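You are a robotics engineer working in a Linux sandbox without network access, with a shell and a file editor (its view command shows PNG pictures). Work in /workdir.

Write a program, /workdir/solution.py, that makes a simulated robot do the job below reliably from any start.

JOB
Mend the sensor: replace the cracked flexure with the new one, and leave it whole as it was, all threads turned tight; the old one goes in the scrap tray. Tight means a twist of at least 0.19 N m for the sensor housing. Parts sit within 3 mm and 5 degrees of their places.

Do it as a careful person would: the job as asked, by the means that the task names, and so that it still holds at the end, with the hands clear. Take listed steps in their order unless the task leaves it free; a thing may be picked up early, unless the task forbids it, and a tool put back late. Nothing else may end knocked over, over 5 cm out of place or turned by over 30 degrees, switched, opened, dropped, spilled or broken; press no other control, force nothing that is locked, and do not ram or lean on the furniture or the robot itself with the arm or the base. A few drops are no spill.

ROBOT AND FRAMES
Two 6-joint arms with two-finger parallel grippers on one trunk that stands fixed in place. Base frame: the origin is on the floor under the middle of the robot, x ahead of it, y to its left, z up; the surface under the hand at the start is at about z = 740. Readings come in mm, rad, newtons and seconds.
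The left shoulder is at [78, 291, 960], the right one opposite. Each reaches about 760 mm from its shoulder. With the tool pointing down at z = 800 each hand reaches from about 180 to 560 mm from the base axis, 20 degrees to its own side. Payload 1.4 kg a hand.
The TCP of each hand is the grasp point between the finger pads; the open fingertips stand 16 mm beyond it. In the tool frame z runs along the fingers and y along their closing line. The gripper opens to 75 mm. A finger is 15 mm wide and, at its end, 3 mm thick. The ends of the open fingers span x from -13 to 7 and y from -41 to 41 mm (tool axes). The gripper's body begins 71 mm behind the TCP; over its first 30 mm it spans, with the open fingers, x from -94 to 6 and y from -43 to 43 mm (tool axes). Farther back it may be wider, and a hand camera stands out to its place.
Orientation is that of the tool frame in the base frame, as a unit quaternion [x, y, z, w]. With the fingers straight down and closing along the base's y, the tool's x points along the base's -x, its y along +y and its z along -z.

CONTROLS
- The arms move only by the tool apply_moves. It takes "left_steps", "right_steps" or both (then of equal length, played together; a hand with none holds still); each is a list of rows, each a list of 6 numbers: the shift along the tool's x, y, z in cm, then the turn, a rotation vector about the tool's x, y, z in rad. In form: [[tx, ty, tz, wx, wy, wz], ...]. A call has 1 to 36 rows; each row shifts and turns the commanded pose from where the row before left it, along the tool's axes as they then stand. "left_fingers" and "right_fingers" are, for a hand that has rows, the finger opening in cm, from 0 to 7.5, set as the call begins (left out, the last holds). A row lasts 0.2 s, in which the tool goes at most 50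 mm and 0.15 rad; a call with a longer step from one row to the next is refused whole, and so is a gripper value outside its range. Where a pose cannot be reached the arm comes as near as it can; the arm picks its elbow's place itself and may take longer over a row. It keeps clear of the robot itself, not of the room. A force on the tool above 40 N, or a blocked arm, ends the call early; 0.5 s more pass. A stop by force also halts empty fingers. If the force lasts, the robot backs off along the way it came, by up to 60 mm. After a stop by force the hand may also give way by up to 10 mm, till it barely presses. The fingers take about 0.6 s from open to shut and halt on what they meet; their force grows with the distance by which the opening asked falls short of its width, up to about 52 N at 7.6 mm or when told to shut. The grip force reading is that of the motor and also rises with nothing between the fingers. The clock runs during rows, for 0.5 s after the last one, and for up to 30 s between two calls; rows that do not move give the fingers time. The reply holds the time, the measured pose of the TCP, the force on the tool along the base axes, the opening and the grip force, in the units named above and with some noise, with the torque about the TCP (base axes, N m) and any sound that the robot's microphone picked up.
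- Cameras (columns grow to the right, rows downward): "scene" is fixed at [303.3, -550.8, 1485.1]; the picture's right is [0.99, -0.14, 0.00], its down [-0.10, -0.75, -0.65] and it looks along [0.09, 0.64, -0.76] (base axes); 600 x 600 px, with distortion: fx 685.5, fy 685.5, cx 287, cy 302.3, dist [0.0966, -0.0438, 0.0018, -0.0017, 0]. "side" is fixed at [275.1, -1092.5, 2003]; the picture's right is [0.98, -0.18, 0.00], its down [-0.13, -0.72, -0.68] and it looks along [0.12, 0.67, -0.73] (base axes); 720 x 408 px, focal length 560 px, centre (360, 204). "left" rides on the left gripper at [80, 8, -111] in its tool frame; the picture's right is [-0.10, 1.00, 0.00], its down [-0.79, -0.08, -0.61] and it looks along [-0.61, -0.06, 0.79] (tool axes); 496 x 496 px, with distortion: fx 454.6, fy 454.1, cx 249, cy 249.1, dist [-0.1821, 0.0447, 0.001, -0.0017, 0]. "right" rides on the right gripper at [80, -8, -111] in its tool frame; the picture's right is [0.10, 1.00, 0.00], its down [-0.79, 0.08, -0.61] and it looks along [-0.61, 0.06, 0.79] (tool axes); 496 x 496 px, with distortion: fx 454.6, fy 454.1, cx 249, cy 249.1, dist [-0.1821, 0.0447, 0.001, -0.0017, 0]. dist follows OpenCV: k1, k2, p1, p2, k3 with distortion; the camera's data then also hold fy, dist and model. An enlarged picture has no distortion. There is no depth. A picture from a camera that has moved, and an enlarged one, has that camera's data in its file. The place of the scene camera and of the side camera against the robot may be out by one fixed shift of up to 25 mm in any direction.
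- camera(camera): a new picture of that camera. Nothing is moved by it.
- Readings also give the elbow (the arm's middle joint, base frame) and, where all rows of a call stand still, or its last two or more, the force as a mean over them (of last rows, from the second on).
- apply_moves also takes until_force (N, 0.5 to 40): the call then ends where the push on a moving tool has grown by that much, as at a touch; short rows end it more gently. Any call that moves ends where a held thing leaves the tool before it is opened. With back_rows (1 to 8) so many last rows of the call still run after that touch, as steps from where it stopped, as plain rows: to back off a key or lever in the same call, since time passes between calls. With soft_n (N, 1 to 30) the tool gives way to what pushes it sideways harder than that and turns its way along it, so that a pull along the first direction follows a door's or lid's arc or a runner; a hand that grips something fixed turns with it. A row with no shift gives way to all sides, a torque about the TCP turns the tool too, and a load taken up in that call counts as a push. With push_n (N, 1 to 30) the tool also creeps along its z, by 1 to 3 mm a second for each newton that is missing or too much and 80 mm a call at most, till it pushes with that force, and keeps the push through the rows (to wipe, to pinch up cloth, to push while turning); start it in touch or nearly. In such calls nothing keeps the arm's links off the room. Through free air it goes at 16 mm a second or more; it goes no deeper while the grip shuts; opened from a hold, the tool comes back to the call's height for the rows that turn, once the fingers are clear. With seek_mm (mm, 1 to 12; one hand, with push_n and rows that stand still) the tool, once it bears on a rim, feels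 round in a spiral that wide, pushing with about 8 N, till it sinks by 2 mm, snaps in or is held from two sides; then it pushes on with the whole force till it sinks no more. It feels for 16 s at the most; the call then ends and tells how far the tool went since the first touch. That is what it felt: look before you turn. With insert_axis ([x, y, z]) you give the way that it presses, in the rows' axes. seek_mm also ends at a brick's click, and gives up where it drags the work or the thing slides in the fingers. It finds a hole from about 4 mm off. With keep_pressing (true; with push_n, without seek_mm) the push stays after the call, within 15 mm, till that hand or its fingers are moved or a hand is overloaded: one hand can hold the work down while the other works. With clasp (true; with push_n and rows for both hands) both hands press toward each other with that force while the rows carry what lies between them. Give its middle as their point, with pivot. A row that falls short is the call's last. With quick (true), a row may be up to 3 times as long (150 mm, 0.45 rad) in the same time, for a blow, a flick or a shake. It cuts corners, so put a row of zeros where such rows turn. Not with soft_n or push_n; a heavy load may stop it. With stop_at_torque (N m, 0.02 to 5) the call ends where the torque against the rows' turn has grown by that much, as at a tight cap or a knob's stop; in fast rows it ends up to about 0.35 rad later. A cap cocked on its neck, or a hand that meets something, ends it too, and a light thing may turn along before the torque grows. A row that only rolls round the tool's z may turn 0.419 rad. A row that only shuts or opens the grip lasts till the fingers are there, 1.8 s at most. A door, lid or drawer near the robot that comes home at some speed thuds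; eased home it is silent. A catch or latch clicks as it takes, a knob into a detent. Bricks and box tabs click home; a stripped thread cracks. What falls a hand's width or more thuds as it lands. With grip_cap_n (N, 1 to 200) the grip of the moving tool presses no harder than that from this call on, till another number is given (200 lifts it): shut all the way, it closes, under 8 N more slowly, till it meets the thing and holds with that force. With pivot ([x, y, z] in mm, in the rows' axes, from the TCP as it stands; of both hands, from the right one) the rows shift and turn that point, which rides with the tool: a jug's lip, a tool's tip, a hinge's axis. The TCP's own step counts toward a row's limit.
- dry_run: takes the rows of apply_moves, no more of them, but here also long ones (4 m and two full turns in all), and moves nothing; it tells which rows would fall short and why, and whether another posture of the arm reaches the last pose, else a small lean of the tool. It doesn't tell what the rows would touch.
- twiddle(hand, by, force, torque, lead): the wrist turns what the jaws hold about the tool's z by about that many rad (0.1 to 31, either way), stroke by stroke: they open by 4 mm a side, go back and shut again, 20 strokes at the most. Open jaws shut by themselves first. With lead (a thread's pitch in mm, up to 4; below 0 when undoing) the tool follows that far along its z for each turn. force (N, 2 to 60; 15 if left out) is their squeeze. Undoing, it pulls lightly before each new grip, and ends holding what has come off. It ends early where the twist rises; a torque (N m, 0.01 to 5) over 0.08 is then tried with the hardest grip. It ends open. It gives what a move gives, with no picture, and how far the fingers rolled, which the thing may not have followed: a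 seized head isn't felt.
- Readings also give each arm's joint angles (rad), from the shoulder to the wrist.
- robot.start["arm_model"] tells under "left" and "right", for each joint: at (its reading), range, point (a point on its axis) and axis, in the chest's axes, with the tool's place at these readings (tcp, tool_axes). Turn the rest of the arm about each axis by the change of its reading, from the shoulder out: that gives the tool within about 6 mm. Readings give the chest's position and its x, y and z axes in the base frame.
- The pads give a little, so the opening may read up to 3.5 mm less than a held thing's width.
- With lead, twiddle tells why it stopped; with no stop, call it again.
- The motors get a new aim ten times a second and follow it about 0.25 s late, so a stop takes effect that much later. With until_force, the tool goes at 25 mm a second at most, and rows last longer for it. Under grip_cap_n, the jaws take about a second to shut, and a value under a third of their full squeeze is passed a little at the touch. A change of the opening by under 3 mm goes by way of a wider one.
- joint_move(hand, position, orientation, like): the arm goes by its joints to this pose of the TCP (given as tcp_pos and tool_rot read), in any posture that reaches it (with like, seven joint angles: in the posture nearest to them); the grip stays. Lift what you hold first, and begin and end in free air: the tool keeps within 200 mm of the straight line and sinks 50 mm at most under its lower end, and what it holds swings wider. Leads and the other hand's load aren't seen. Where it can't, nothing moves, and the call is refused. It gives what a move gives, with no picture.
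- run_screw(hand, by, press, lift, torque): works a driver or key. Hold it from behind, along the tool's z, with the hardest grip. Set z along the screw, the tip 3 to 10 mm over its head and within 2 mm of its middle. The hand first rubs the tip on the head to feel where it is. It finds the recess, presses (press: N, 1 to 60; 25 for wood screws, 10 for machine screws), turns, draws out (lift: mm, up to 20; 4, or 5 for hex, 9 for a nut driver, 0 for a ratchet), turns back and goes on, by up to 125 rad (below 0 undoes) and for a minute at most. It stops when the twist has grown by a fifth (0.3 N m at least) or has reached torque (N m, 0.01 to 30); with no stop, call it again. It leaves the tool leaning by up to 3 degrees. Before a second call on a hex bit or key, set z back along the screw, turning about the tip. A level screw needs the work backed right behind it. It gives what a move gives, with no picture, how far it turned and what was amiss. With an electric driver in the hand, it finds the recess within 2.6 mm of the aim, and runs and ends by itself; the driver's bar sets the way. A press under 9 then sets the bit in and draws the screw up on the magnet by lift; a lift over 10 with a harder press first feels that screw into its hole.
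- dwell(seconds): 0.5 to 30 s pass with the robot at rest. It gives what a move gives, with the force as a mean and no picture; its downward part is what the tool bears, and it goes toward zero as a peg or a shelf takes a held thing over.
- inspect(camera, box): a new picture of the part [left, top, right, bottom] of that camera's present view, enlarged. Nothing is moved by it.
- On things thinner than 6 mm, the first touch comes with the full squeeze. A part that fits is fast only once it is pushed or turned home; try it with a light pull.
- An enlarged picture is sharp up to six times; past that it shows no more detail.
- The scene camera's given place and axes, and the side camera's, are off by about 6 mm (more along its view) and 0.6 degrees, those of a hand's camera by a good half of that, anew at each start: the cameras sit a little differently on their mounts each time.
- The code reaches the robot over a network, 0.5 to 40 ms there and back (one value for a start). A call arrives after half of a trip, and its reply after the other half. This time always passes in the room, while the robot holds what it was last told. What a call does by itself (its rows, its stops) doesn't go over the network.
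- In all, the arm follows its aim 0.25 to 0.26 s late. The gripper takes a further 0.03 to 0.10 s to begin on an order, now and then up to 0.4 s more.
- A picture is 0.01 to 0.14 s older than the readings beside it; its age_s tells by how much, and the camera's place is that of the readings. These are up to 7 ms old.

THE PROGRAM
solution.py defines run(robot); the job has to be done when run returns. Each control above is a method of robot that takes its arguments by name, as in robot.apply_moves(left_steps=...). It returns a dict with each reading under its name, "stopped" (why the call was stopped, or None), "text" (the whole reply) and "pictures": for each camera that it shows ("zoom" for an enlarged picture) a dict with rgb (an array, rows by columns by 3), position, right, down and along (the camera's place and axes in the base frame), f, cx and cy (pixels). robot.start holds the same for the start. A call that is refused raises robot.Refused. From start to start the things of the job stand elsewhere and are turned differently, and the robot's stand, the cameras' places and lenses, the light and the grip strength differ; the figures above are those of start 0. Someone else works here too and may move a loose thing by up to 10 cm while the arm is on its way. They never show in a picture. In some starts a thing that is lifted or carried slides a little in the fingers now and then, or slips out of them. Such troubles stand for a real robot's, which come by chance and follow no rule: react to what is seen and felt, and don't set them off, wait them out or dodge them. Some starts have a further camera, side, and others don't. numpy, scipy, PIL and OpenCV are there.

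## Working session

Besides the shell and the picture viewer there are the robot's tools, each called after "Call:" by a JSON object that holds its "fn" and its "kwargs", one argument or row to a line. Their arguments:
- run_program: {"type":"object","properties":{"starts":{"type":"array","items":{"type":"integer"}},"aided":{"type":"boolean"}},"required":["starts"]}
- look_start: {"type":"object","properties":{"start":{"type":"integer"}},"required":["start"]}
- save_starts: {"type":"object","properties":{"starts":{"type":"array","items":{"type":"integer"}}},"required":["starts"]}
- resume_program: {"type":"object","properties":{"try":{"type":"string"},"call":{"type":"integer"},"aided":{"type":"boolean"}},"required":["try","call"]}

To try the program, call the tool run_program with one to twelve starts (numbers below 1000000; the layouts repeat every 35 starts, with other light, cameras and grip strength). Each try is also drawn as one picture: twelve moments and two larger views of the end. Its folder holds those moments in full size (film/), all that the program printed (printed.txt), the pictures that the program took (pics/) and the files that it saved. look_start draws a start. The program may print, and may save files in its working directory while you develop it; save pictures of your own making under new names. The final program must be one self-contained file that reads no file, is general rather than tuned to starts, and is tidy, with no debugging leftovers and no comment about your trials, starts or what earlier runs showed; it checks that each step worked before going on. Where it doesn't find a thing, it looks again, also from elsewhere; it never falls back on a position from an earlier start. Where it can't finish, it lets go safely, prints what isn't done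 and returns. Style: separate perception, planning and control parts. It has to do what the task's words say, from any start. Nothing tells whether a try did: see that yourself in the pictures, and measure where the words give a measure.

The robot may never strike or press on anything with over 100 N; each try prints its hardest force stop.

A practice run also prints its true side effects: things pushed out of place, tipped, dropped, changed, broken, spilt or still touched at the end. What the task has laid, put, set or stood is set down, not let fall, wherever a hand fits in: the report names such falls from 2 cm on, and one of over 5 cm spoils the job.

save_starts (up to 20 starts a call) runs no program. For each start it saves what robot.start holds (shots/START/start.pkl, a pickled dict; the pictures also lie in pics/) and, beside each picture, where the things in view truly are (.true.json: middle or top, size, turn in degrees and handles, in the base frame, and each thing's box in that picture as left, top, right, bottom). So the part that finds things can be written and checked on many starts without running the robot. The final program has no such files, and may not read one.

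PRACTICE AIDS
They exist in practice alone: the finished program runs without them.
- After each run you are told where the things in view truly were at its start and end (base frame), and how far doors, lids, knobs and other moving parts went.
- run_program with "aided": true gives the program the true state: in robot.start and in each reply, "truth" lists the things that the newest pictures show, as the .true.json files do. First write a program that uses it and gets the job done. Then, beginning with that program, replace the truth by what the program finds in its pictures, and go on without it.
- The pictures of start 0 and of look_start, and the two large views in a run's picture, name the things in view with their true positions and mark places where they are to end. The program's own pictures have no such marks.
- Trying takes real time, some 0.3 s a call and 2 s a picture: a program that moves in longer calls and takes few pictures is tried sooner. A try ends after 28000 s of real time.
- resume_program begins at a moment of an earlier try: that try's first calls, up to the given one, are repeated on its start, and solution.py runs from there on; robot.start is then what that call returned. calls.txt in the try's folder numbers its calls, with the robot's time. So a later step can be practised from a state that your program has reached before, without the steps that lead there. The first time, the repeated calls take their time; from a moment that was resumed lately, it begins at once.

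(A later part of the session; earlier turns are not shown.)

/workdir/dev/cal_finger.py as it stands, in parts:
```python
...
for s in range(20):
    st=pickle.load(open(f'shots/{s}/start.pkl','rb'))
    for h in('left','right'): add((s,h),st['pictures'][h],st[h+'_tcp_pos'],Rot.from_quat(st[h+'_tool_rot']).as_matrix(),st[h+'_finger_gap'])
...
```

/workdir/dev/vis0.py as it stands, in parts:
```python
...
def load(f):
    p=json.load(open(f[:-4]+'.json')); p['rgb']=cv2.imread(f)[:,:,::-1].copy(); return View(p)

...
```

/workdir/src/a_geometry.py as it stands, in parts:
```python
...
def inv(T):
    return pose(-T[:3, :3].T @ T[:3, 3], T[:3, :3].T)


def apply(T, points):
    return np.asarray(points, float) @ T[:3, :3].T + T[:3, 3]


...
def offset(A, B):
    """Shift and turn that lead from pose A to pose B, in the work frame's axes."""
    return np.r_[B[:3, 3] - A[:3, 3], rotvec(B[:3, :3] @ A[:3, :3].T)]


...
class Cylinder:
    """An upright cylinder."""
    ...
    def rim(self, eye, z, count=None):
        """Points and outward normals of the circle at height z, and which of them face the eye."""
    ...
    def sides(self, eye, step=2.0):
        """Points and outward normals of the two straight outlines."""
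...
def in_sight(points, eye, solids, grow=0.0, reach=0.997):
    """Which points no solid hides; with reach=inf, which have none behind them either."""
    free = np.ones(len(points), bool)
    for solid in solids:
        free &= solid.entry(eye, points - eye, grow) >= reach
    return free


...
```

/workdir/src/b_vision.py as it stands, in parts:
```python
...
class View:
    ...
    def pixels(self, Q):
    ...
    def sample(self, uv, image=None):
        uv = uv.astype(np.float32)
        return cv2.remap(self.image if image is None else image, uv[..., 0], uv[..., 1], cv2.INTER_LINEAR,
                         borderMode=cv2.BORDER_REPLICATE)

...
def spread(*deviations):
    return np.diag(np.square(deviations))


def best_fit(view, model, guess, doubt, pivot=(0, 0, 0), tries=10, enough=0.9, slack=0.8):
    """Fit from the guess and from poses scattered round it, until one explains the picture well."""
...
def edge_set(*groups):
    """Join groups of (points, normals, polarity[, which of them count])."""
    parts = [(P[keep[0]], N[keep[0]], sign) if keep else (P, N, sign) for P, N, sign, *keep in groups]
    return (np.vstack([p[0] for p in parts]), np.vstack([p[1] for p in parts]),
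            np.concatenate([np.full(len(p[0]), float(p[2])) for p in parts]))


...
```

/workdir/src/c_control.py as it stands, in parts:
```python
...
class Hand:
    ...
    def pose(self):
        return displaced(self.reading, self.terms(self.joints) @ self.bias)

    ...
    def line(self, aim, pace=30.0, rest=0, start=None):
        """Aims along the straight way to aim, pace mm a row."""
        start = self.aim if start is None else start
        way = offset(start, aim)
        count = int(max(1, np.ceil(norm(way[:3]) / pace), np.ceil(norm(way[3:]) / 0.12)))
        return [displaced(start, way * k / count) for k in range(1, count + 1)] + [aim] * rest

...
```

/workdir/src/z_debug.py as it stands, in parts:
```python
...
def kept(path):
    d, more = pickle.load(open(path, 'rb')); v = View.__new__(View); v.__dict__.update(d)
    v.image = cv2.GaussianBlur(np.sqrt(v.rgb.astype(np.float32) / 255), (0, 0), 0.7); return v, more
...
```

View /tmp/m.png

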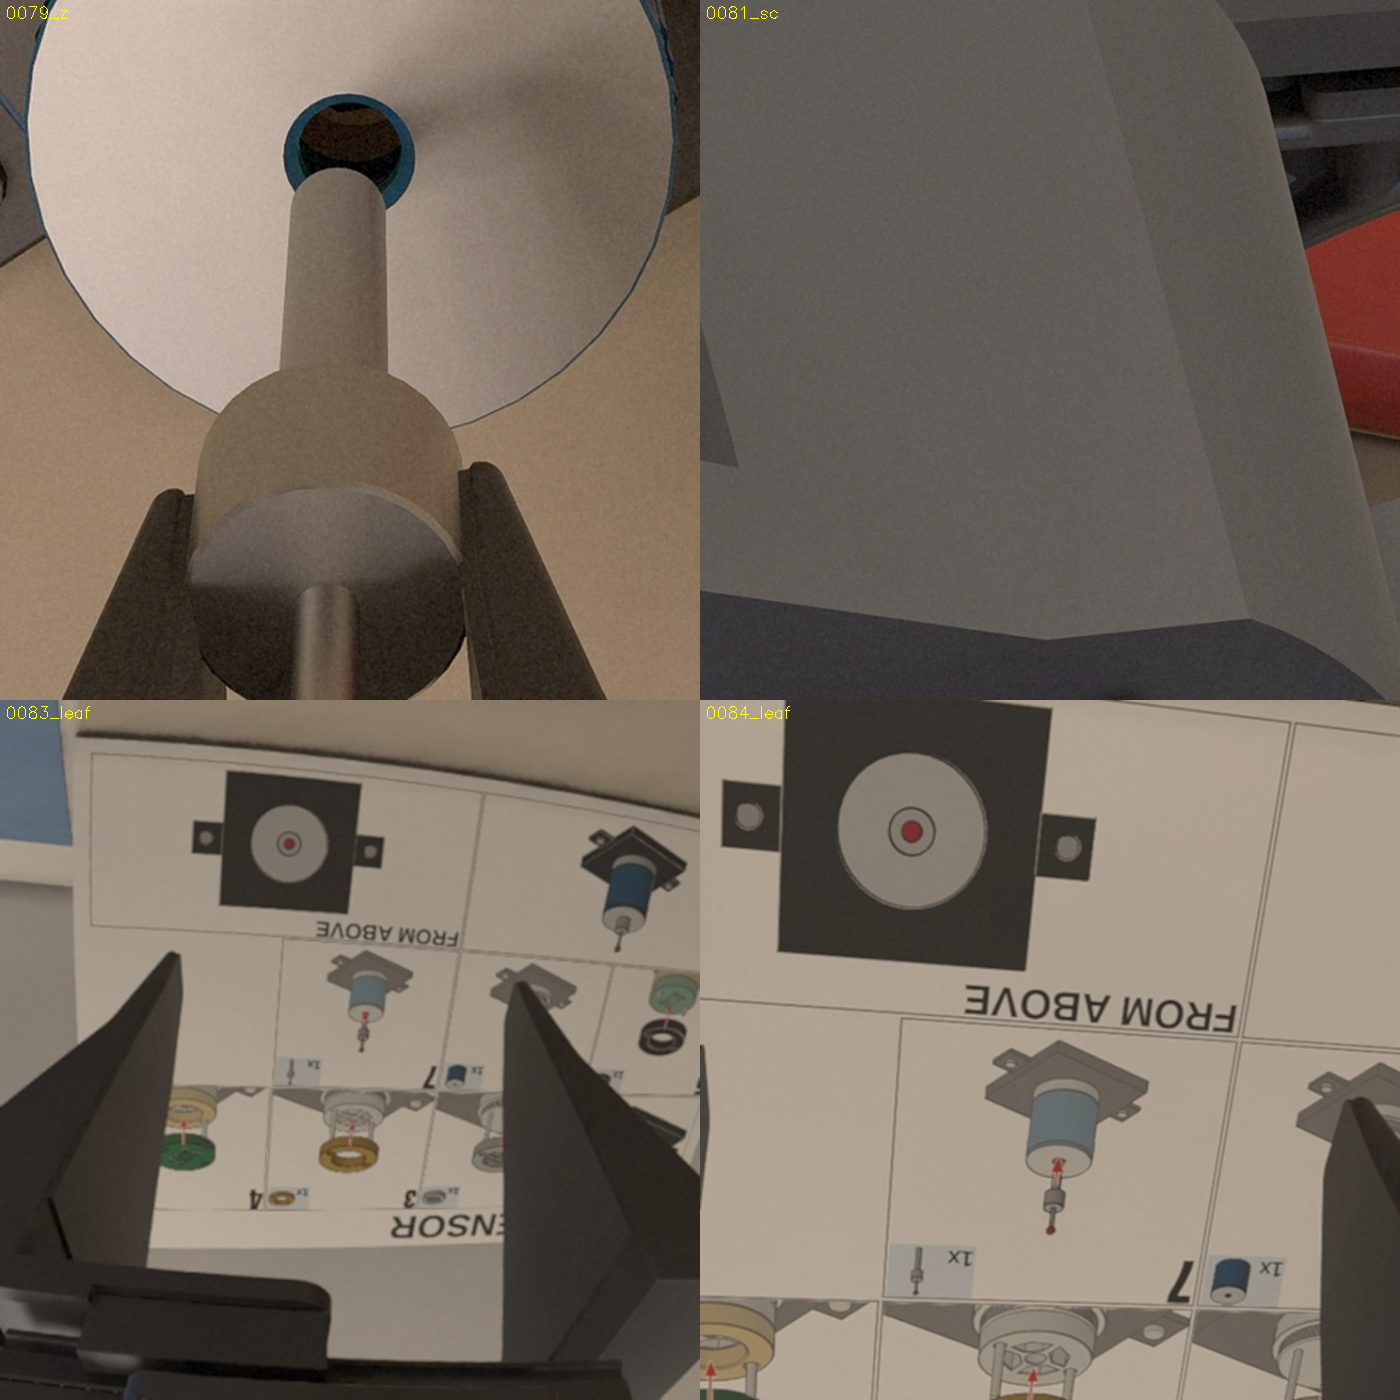

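```bash
cd /workdir; python3 - <<'EOF'
import cv2,numpy as np,json,glob
ims=[]
for s in range(20):
    im=cv2.imread(f'shots/{s}/pics/000_scene.png'); im=cv2.resize(im,(380,380),interpolation=cv2.INTER_AREA); cv2.putText(im,str(s),(5,20),0,0.7,(0,255,255),2); ims.append(im)
cv2.imwrite('/tmp/m.png',np.vstack([np.hstack(ims[i:i+5]) for i in range(0,20,5)]))
for s in range(20):
    d={}
    for f in glob.glob(f'shots/{s}/pics/*.true.json'):
        for t in json.load(open(f))['things']:
            if 'centre' in t: d[t['name']]=t
    print(s,*[f"{k.split()[-1][:5]}={[int(v) for v in d[k]['centre']]}/{int(d[k]['yaw'])}" for k in ('sensor housing','new flexure','scrap tray','green spares board','force sensor leaflet','grey projector board') if k in d], d.get('force sensor leaflet',{}).get('size'))
EOF
```

```text
0 housi=[375, 40, 793]/-90 flexu=[312, -195, 746]/34 tray=[381, 227, 752]/-113 board=[335, -125, 758]/-90 board=[340, -320, 748]/-90 None
1 housi=[375, -10, 793]/-90 flexu=[222, -186, 752]/-80 tray=[429, 149, 752]/-119 board=[289, -198, 758]/-89 board=[340, -370, 748]/-90 None
2 housi=[475, -10, 793]/-90 flexu=[340, -44, 746]/-123 tray=[538, 127, 752]/-119 board=[435, -175, 758]/-90 board=[440, -370, 748]/-90 None
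3 housi=[375, 40, 793]/-90 flexu=[254, 36, 746]/126 tray=[434, 246, 752]/-82 board=[335, -125, 758]/-90 board=[340, -320, 748]/-90 None
4 housi=[425, 140, 793]/-90 flexu=[284, 106, 746]/-111 board=[390, -220, 748]/-90 None
5 housi=[375, 40, 793]/-90 flexu=[322, 188, 746]/129 tray=[441, 195, 752]/-82 board=[335, -125, 758]/-90 board=[340, -320, 748]/-90 None
6 housi=[425, -10, 793]/-90 flexu=[283, -84, 746]/104 tray=[486, 167, 752]/-114 board=[385, -175, 758]/-90 board=[390, -370, 748]/-90 None
7 housi=[375, 90, 793]/-90 flexu=[284, 65, 746]/-90 board=[340, -270, 748]/-90 None
8 housi=[475, -10, 793]/-90 flexu=[363, -24, 746]/-13 tray=[527, 147, 752]/-91 board=[440, -370, 748]/-90 None
9 housi=[375, 90, 793]/-90 flexu=[462, 20, 746]/109 board=[340, -270, 748]/-90 None
10 housi=[375, 40, 793]/-90 flexu=[468, -64, 746]/-106 tray=[393, 193, 752]/-112 board=[335, -125, 758]/-90 leafl=[647, 138, 873]/-95 board=[340, -320, 748]/-90 [420.0, 193.0, 265.0]
11 housi=[425, 90, 793]/-90 flexu=[372, -96, 752]/-172 board=[379, -69, 758]/-110 board=[390, -270, 748]/-90 None
12 housi=[475, -10, 793]/-90 flexu=[385, -99, 746]/54 tray=[481, 206, 752]/-100 board=[435, -175, 758]/-90 board=[440, -370, 748]/-90 None
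13 housi=[425, 140, 793]/-90 flexu=[258, 212, 746]/-89 board=[390, -220, 748]/-90 None
14 housi=[425, 90, 793]/-90 flexu=[309, 96, 746]/116 tray=[436, 244, 752]/-101 board=[385, -75, 758]/-90 board=[390, -270, 748]/-90 None
15 housi=[375, -10, 793]/-90 flexu=[222, -146, 752]/166 tray=[392, 191, 752]/-116 board=[252, -181, 758]/-76 leafl=[661, 99, 873]/-99 board=[340, -370, 748]/-90 [420.0, 193.0, 265.0]
16 housi=[425, -10, 793]/-90 flexu=[254, -233, 752]/-147 tray=[484, 169, 752]/-92 board=[303, -181, 758]/-83 board=[390, -370, 748]/-90 None
17 housi=[475, -10, 793]/-90 flexu=[433, -156, 751]/-18 tray=[516, 206, 752]/-95 board=[406, -209, 758]/-90 board=[440, -370, 748]/-90 None
18 housi=[375, -10, 793]/-90 flexu=[243, -64, 746]/-78 tray=[416, 175, 752]/-99 board=[335, -175, 758]/-90 leafl=[638, 70, 873]/-92 board=[340, -370, 748]/-90 [420.0, 193.0, 265.0]
19 housi=[375, 90, 793]/-90 flexu=[202, -129, 746]/-53 tray=[449, 272, 752]/-127 board=[335, -75, 758]/-90 board=[340, -270, 748]/-90 None
```

View /tmp/m.png

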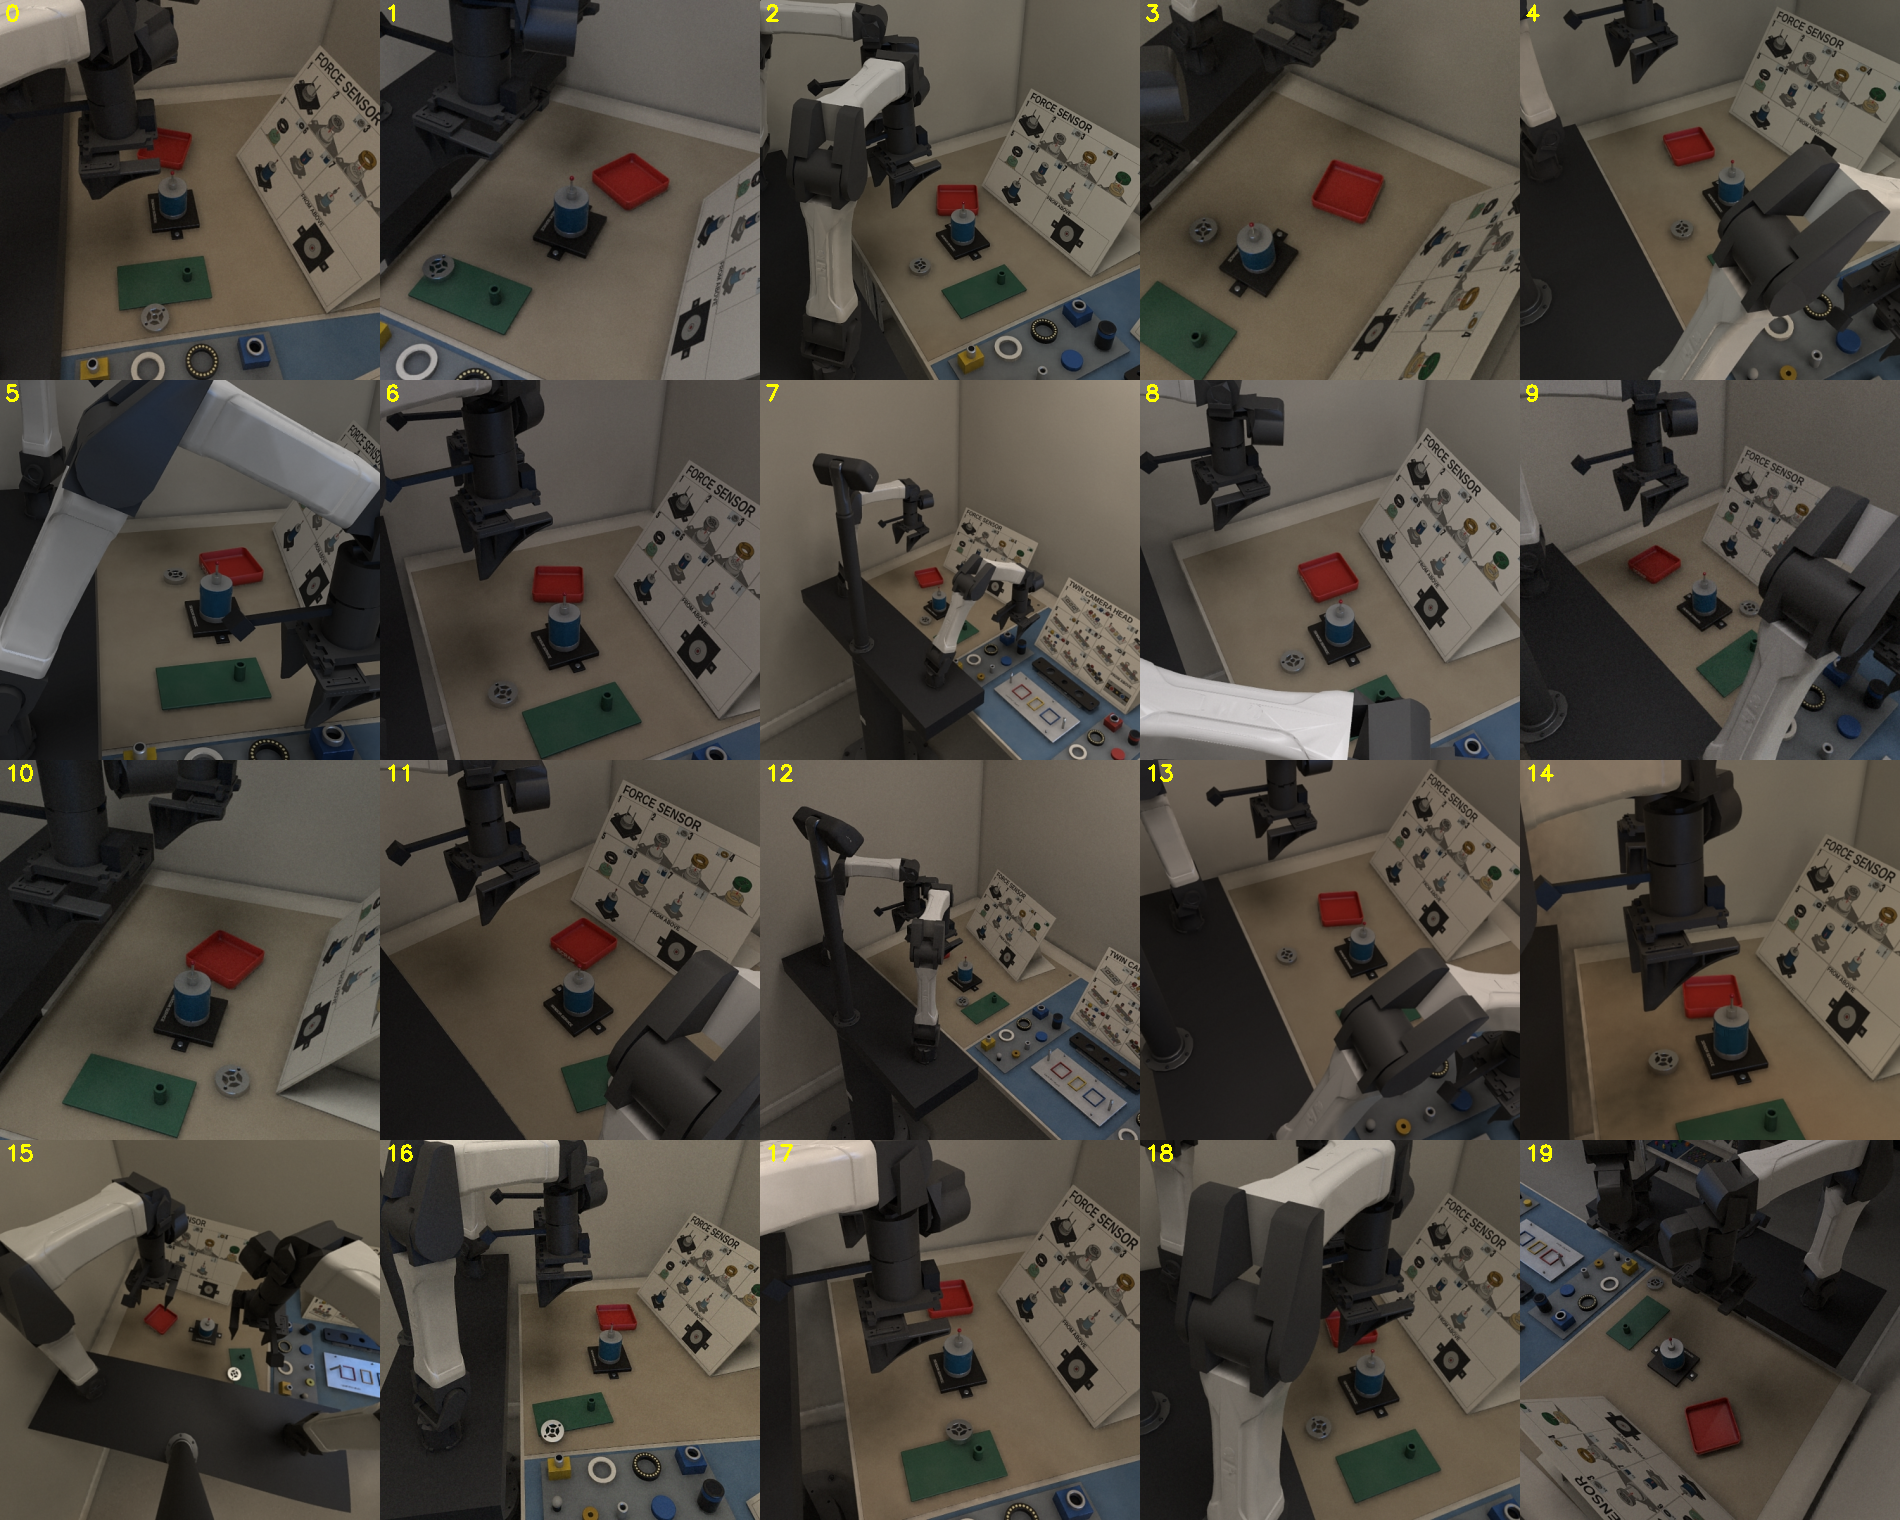

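```bash
cd /workdir; cat > dev/lib.py <<'EOF'
import glob,sys,time,json
for _f in sorted(glob.glob('/workdir/src/*.py')): exec(compile(open(_f).read(),_f,'exec'))
def draw(view,fits,k=1.5):
    im=cv2.resize((255*(view.rgb[:,:,::-1]/255.)**0.7).astype(np.uint8),None,fx=k,fy=k,interpolation=cv2.INTER_CUBIC)
    for f in fits:
        if f is None or not hasattr(f,'points'): continue
        for (u,v),g in zip(view.pixels(apply(f.T,f.points)),f.good):
            cv2.circle(im,(int(((u+.5)*k-.5)*16),int(((v+.5)*k-.5)*16)),13,(0,255,0) if g else (0,0,255),-1,cv2.LINE_AA,4)
    return im
def sheet(ims,n,S,out='/tmp/m.png'):
    ims=[cv2.resize(i,(S,S),interpolation=cv2.INTER_AREA) for i in ims]
    while len(ims)%n: ims.append(np.zeros((S,S,3),np.uint8))
    cv2.imwrite(out,np.vstack([np.hstack(ims[i:i+n]) for i in range(0,len(ims),n)]))
EOF
cat > dev/meas.py <<'EOF'
exec(open('/workdir/dev/lib.py').read())
def circles(spec,solids):
    def model(eye):
        g=[]
        for r,z,facing in spec:
            P,N,F=Cylinder(r,0,z).rim(eye,z); g.append((P,N,0,(F if facing else F|True)&in_sight(P,eye,solids,-0.6)))
        for c in solids:
            P,N=c.sides(eye); g.append((P,N,0,in_sight(P,eye,[s for s in solids if s is not c])))
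        return edge_set(*g)
    return model
B=pose([375,40,740]); ims=[]
for f,top,bounds in (('011_start0/views/0163_z',76,(66,54,44,32)),('012_start0/views/0208_z',66,(54,44,32)),('012_start0/views/0227_z',44,(32,)),('012_start0/views/0265_z',32,())):
    v,m=kept(f'runs/{f}.pkl'); sol=[Cylinder(29,12,24),Cylinder(25.3,24,32)]+([Cylinder(25,32,top)] if top>32 else [])
    mod=circles([(24.8,top-.2,False),(28.8,23.8,False),(29,12,True)]+[(25,z,True) for z in bounds],sol)
    fit=best_fit(v,mod,inv(v.place)@B,spread(4,4,4,.01,.01,.003),tries=12,slack=2.); print(f,fit.share,fit.count,offset(B,v.place@fit.T))
    g=(np.arange(700)-349.5)/12.5; X,Y=np.meshgrid(g,g); im=v.sample(v.pixels(apply(fit.T,np.stack([Y,X,0*X+top],-1))))
    im=(np.clip(im[:,:,::-1]**1.2,0,1)*255).astype(np.uint8).copy()
    for a in range(-25,26,5):
        c=int(349.5+a*12.5); cv2.line(im,(c,0),(c,699),(255,255,0),1); cv2.line(im,(0,c),(699,c),(255,255,0),1)
    ims+= [draw(v,[fit]),im]
sheet(ims[::2]+ims[1::2],4,500); sheet(ims[1::2],2,700,'/tmp/m2.png')
EOF
python3 dev/meas.py
```

```text
011_start0/views/0163_z 0.9090909090909091 310 [0.71 1.85 4.42 0.   0.01 0.  ]
012_start0/views/0208_z 0.8627450980392157 264 [ 0.    1.73  3.63  0.01  0.   -0.  ]
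012_start0/views/0227_z 0.93717277486911 179 [-7.85 -7.16 -2.41 -0.    0.02 -0.  ]
012_start0/views/0265_z 0.8 156 [-0.29  1.43  3.35  0.02 -0.02 -0.  ]
```

View /tmp/m2.png

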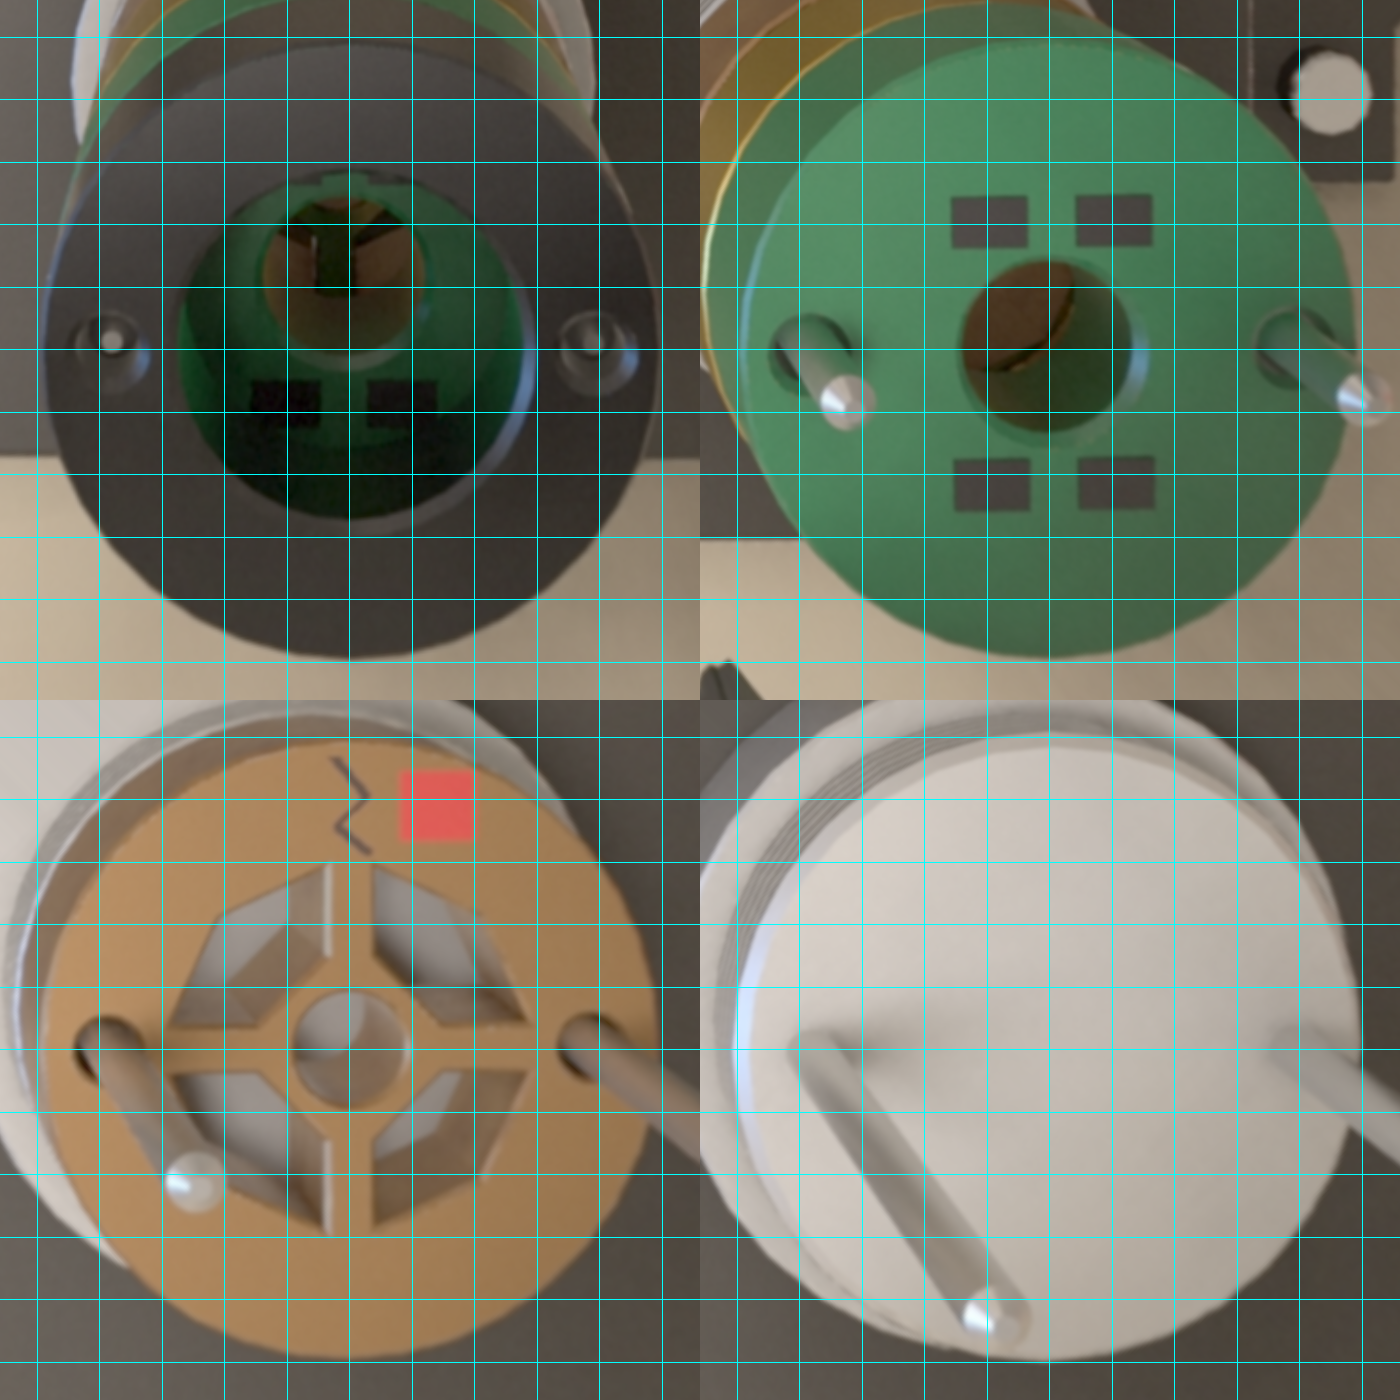

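```bash
cd /workdir; cat > dev/col.py <<'EOF'
exec(open('/workdir/dev/lib.py').read())
def feat(px):
    c=np.median(px.reshape(-1,3),0)+2; return np.log([c[0]/c[1],c[2]/c[1],c.mean()/100])
D={}
for s in range(20):
    st=pickle.load(open(f'shots/{s}/start.pkl','rb'))
    for cam in st['pictures']:
        rgb=st['pictures'][cam]['rgb'].astype(float); hand=cam in('left','right')
        for t in json.load(open(f'shots/{s}/pics/000_{cam}.true.json'))['things']:
            if 'box' not in t or 'centre' not in t: continue
            l,u,r,b=t['box']
            if l<0 or u<0 or r>rgb.shape[1] or b>rgb.shape[0]: continue
            px=rgb[u:b,l:r].reshape(-1,3); n=t['name']; a=np.log((px[:,0]+2)/(px[:,1]+2))
            if n=='sensor housing': D.setdefault(n,[]).append(feat(px[a<np.percentile(a,30)]))
            if n=='scrap tray': D.setdefault(n,[]).append(feat(px[a>np.percentile(a,50)]))
            if n=='green spares board': D.setdefault(n,[]).append(feat(px[a<np.percentile(a,50)]))
            if n=='new flexure':
                h,w=b-u,r-l; D.setdefault(n,[]).append(feat(rgb[u+h//5:b-h//5,l+w//5:r-w//5]))
        if cam=='left': D.setdefault('table',[]).append(feat(rgb[20:160,150:350]))
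for n,v in D.items(): print(n,len(v)); print(np.percentile(v,[0,10,50,90,100],axis=0).T)
import itertools
for f,pts in {'012_start0/dbg/0217_held':{'brass':(370,290),'boardside':(370,370),'boardtop':(370,450),'oldtop':(300,130),'table':(60,420)},'012_start0/dbg/0236_held':{'oldside':(370,270),'oldtop':(260,380)},'012_start0/dbg/0204_lying':{'side':(370,170),'top':(370,250),'table':(600,100)},'012_start0/dbg/0208_z':{'brass':(370,200),'old':(370,150),'bside':(370,250),'btop':(300,330)}}.items():
    v,_=kept('runs/'+f.replace('dbg','views')+'.pkl'); k=v.size[0]/744
    print(f,{n:feat(v.rgb[int(y*k)-3:int(y*k)+3,int(x*k)-3:int(x*k)+3].astype(float)) for n,(x,y) in pts.items()})
EOF
python3 dev/col.py; python3 - <<'EOF'
import pickle,numpy as np
st=pickle.load(open('/workdir/shots/0/start.pkl','rb')); m=st['arm_model']['right']; print(m); print([k for k in st])
for s in range(20):
    st=pickle.load(open(f'/workdir/shots/{s}/start.pkl','rb')); print(s,st['left_tcp_pos'],st['right_tcp_pos'],st['chest position'],np.round(st['right_tool_rot'],2))
EOF
```

```text
new flexure 58
[[-0.31 -0.01  0.03  0.08  0.12]
 [-0.14 -0.12 -0.07  0.    0.16]
 [-0.65 -0.5  -0.27  0.55  0.8 ]]
sensor housing 71
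[[-1.07 -0.99 -0.79 -0.46 -0.07]
 [ 0.07  0.18  0.29  0.36  0.41]
 [-1.99 -1.46 -1.24 -1.05 -0.73]]
green spares board 38
[[-0.52 -0.47 -0.39 -0.29 -0.25]
 [-0.33 -0.31 -0.23 -0.16 -0.13]
 [-0.92 -0.84 -0.7  -0.59 -0.31]]
scrap tray 44
[[ 0.94  1.11  1.31  1.42  1.48]
 [-0.33 -0.28 -0.18 -0.1  -0.06]
 [-1.02 -0.93 -0.69 -0.52 -0.5 ]]
table 20
[[ 0.05  0.08  0.16  0.21  0.33]
 [-0.32 -0.29 -0.21 -0.14 -0.13]
 [-0.57 -0.38 -0.19 -0.09  0.02]]
012_start0/dbg/0217_held {'brass': array([ 0.39, -1.22, -0.29]), 'boardside': array([-0.4 , -0.55, -0.94]), 'boardtop': array([-0.45, -0.47, -0.95]), 'oldtop': array([ 0.44, -0.64, -0.54]), 'table': array([ 0.14, -0.22,  0.44])}
012_start0/dbg/0236_held {'oldside': array([ 0.46, -0.79, -0.62]), 'oldtop': array([ 0.43, -0.67, -0.74])}
012_start0/dbg/0204_lying {'side': array([ 0.2 , -0.25, -1.31]), 'top': array([ 0.12, -0.1 , -1.13]), 'table': array([ 0.16, -0.22,  0.  ])}
012_start0/dbg/0208_z {'brass': array([ 0.33, -1.04, -0.76]), 'old': array([ 0.41, -0.5 , -0.74]), 'bside': array([-0.66, -0.58, -0.81]), 'btop': array([-0.77, -0.52, -0.42])}
{'at': [0.69883, 0.16127, 0.0, 1.48301, 1.50343, 1.57621, 0.69132], 'range': [[-2.58309, 3.01942], [-1.53589, 2.05949], [0.0, 0.0], [0.03491, 3.05433], [-1.53589, 1.53589], [0.03491, 3.10669], [-2.05949, 2.05949]], 'point': [[60.0, -300.0, -40.9], [75.3, -287.1, 0.0], [75.3, -287.1, 0.0], [107.8, -259.8, 260.6], [298.2, -99.8, 302.4], [328.1, -74.7, 228.2], [297.8, -100.4, 193.1]], 'axis': [[0.0, 0.0, 1.0], [-0.6433, 0.7656, 0.0], [0.0, 0.0, 0.0], [-0.6433, 0.7656, 0.0], [-0.6433, 0.7656, 0.0], [-0.7656, -0.6433, 0.0061], [-0.0012, -0.0081, -1.0]], 'slides': [False, False, False, False, False, False, False], 'tcp': [253.7, -101.8, 62.2], 'tool_axes': [[-1.0, -0.0075, 0.0013], [-0.0075, 0.9999,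 -0.0081], [-0.0012, -0.0081, -1.0]]}
['stopped', 'text', 'time_s', 'left_tcp_pos', 'left_tool_rot', 'left_force', 'left_torque', 'left_finger_gap', 'left_grasp_force', 'left_joint angles', 'left_elbow', 'right_tcp_pos', 'right_tool_rot', 'right_force', 'right_torque', 'right_finger_gap', 'right_grasp_force', 'right_joint angles', 'right_elbow', 'chest position', 'chest axes', 'pictures', 'arm_model']
0 [299.6, 147.5, 1022.6] [253.8, -101.6, 1022.3] [-0.1, 0.1, 960.0] [-0.  1. -0. -0.]
1 [260.1, 83.0, 1022.3] [289.0, -167.0, 1022.3] [-0.0, -0.1, 960.1] [-0.  1.  0.  0.]
2 [297.8, 150.9, 1022.5] [261.9, -80.1, 1022.1] [0.1, 0.1, 960.0] [-0.  1. -0.  0.]
3 [303.9, 251.9, 1022.1] [264.1, -70.6, 1022.6] [0.1, -0.1, 960.0] [-0.  1.  0.  0.]
4 [277.2, 345.2, 1022.0] [399.8, -301.5, 884.7] [-0.1, -0.1, 960.0] [-0.  1. -0.  0.]
5 [278.8, 184.4, 1022.2] [400.0, -298.8, 884.5] [-0.2, -0.1, 960.0] [-0.  1.  0.  0.]
6 [298.6, 148.7, 1022.4] [262.1, -80.1, 1022.0] [0.1, -0.1, 960.2] [-0.  1.  0.  0.]
7 [308.8, 245.9, 1022.1] [399.8, -301.1, 884.4] [-0.1, 0.1, 960.0] [-0.  1. -0.  0.]
8 [292.3, 163.6, 1022.0] [264.3, -453.3, 1019.6] [0.1, -0.0, 960.1] [ 0.  1. -0.  0.]
9 [275.2, 189.0, 1022.3] [397.5, -300.4, 885.0] [0.1, -0.0, 960.2] [-0.  1. -0. -0.]
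10 [301.3, 143.3, 1022.1] [254.5, -99.2, 1022.4] [-0.1, 0.2, 960.0] [-0.  1.  0.  0.]
11 [277.8, 183.6, 1022.3] [399.8, -299.4, 884.9] [-0.1, 0.1, 960.1] [-0.  1.  0.  0.]
12 [257.7, 89.1, 1022.4] [260.6, -80.3, 1022.6] [-0.2, -0.1, 960.0] [-0.  1.  0. -0.]
13 [255.0, 301.6, 1022.0] [399.1, -301.3, 884.5] [-0.2, 0.0, 960.0] [-0.  1. -0.  0.]
14 [295.4, 262.0, 1022.0] [267.2, -56.1, 1021.5] [0.0, 0.1, 960.0] [-0.  1.  0.  0.]
15 [295.8, 156.0, 1022.2] [250.5, -111.1, 1022.1] [-0.2, -0.0, 960.0] [-0.  1. -0.  0.]
16 [253.0, 101.6, 1022.6] [252.9, -101.8, 1022.1] [-0.2, 0.1, 959.9] [-0.  1.  0. -0.]
17 [303.9, 139.1, 1022.5] [300.6, -147.6, 1022.4] [0.1, 0.0, 960.0] [-0.  1. -0.  0.]
18 [254.5, 98.8, 1022.5] [261.8, -78.1, 1022.3] [-0.1, -0.1, 960.1] [-0.  1.  0.  0.]
19 [282.8, 179.0, 1022.2] [265.8, -62.8, 1022.5] [-0.1, -0.0, 960.1] [-0.  1.  0.  0.]
```

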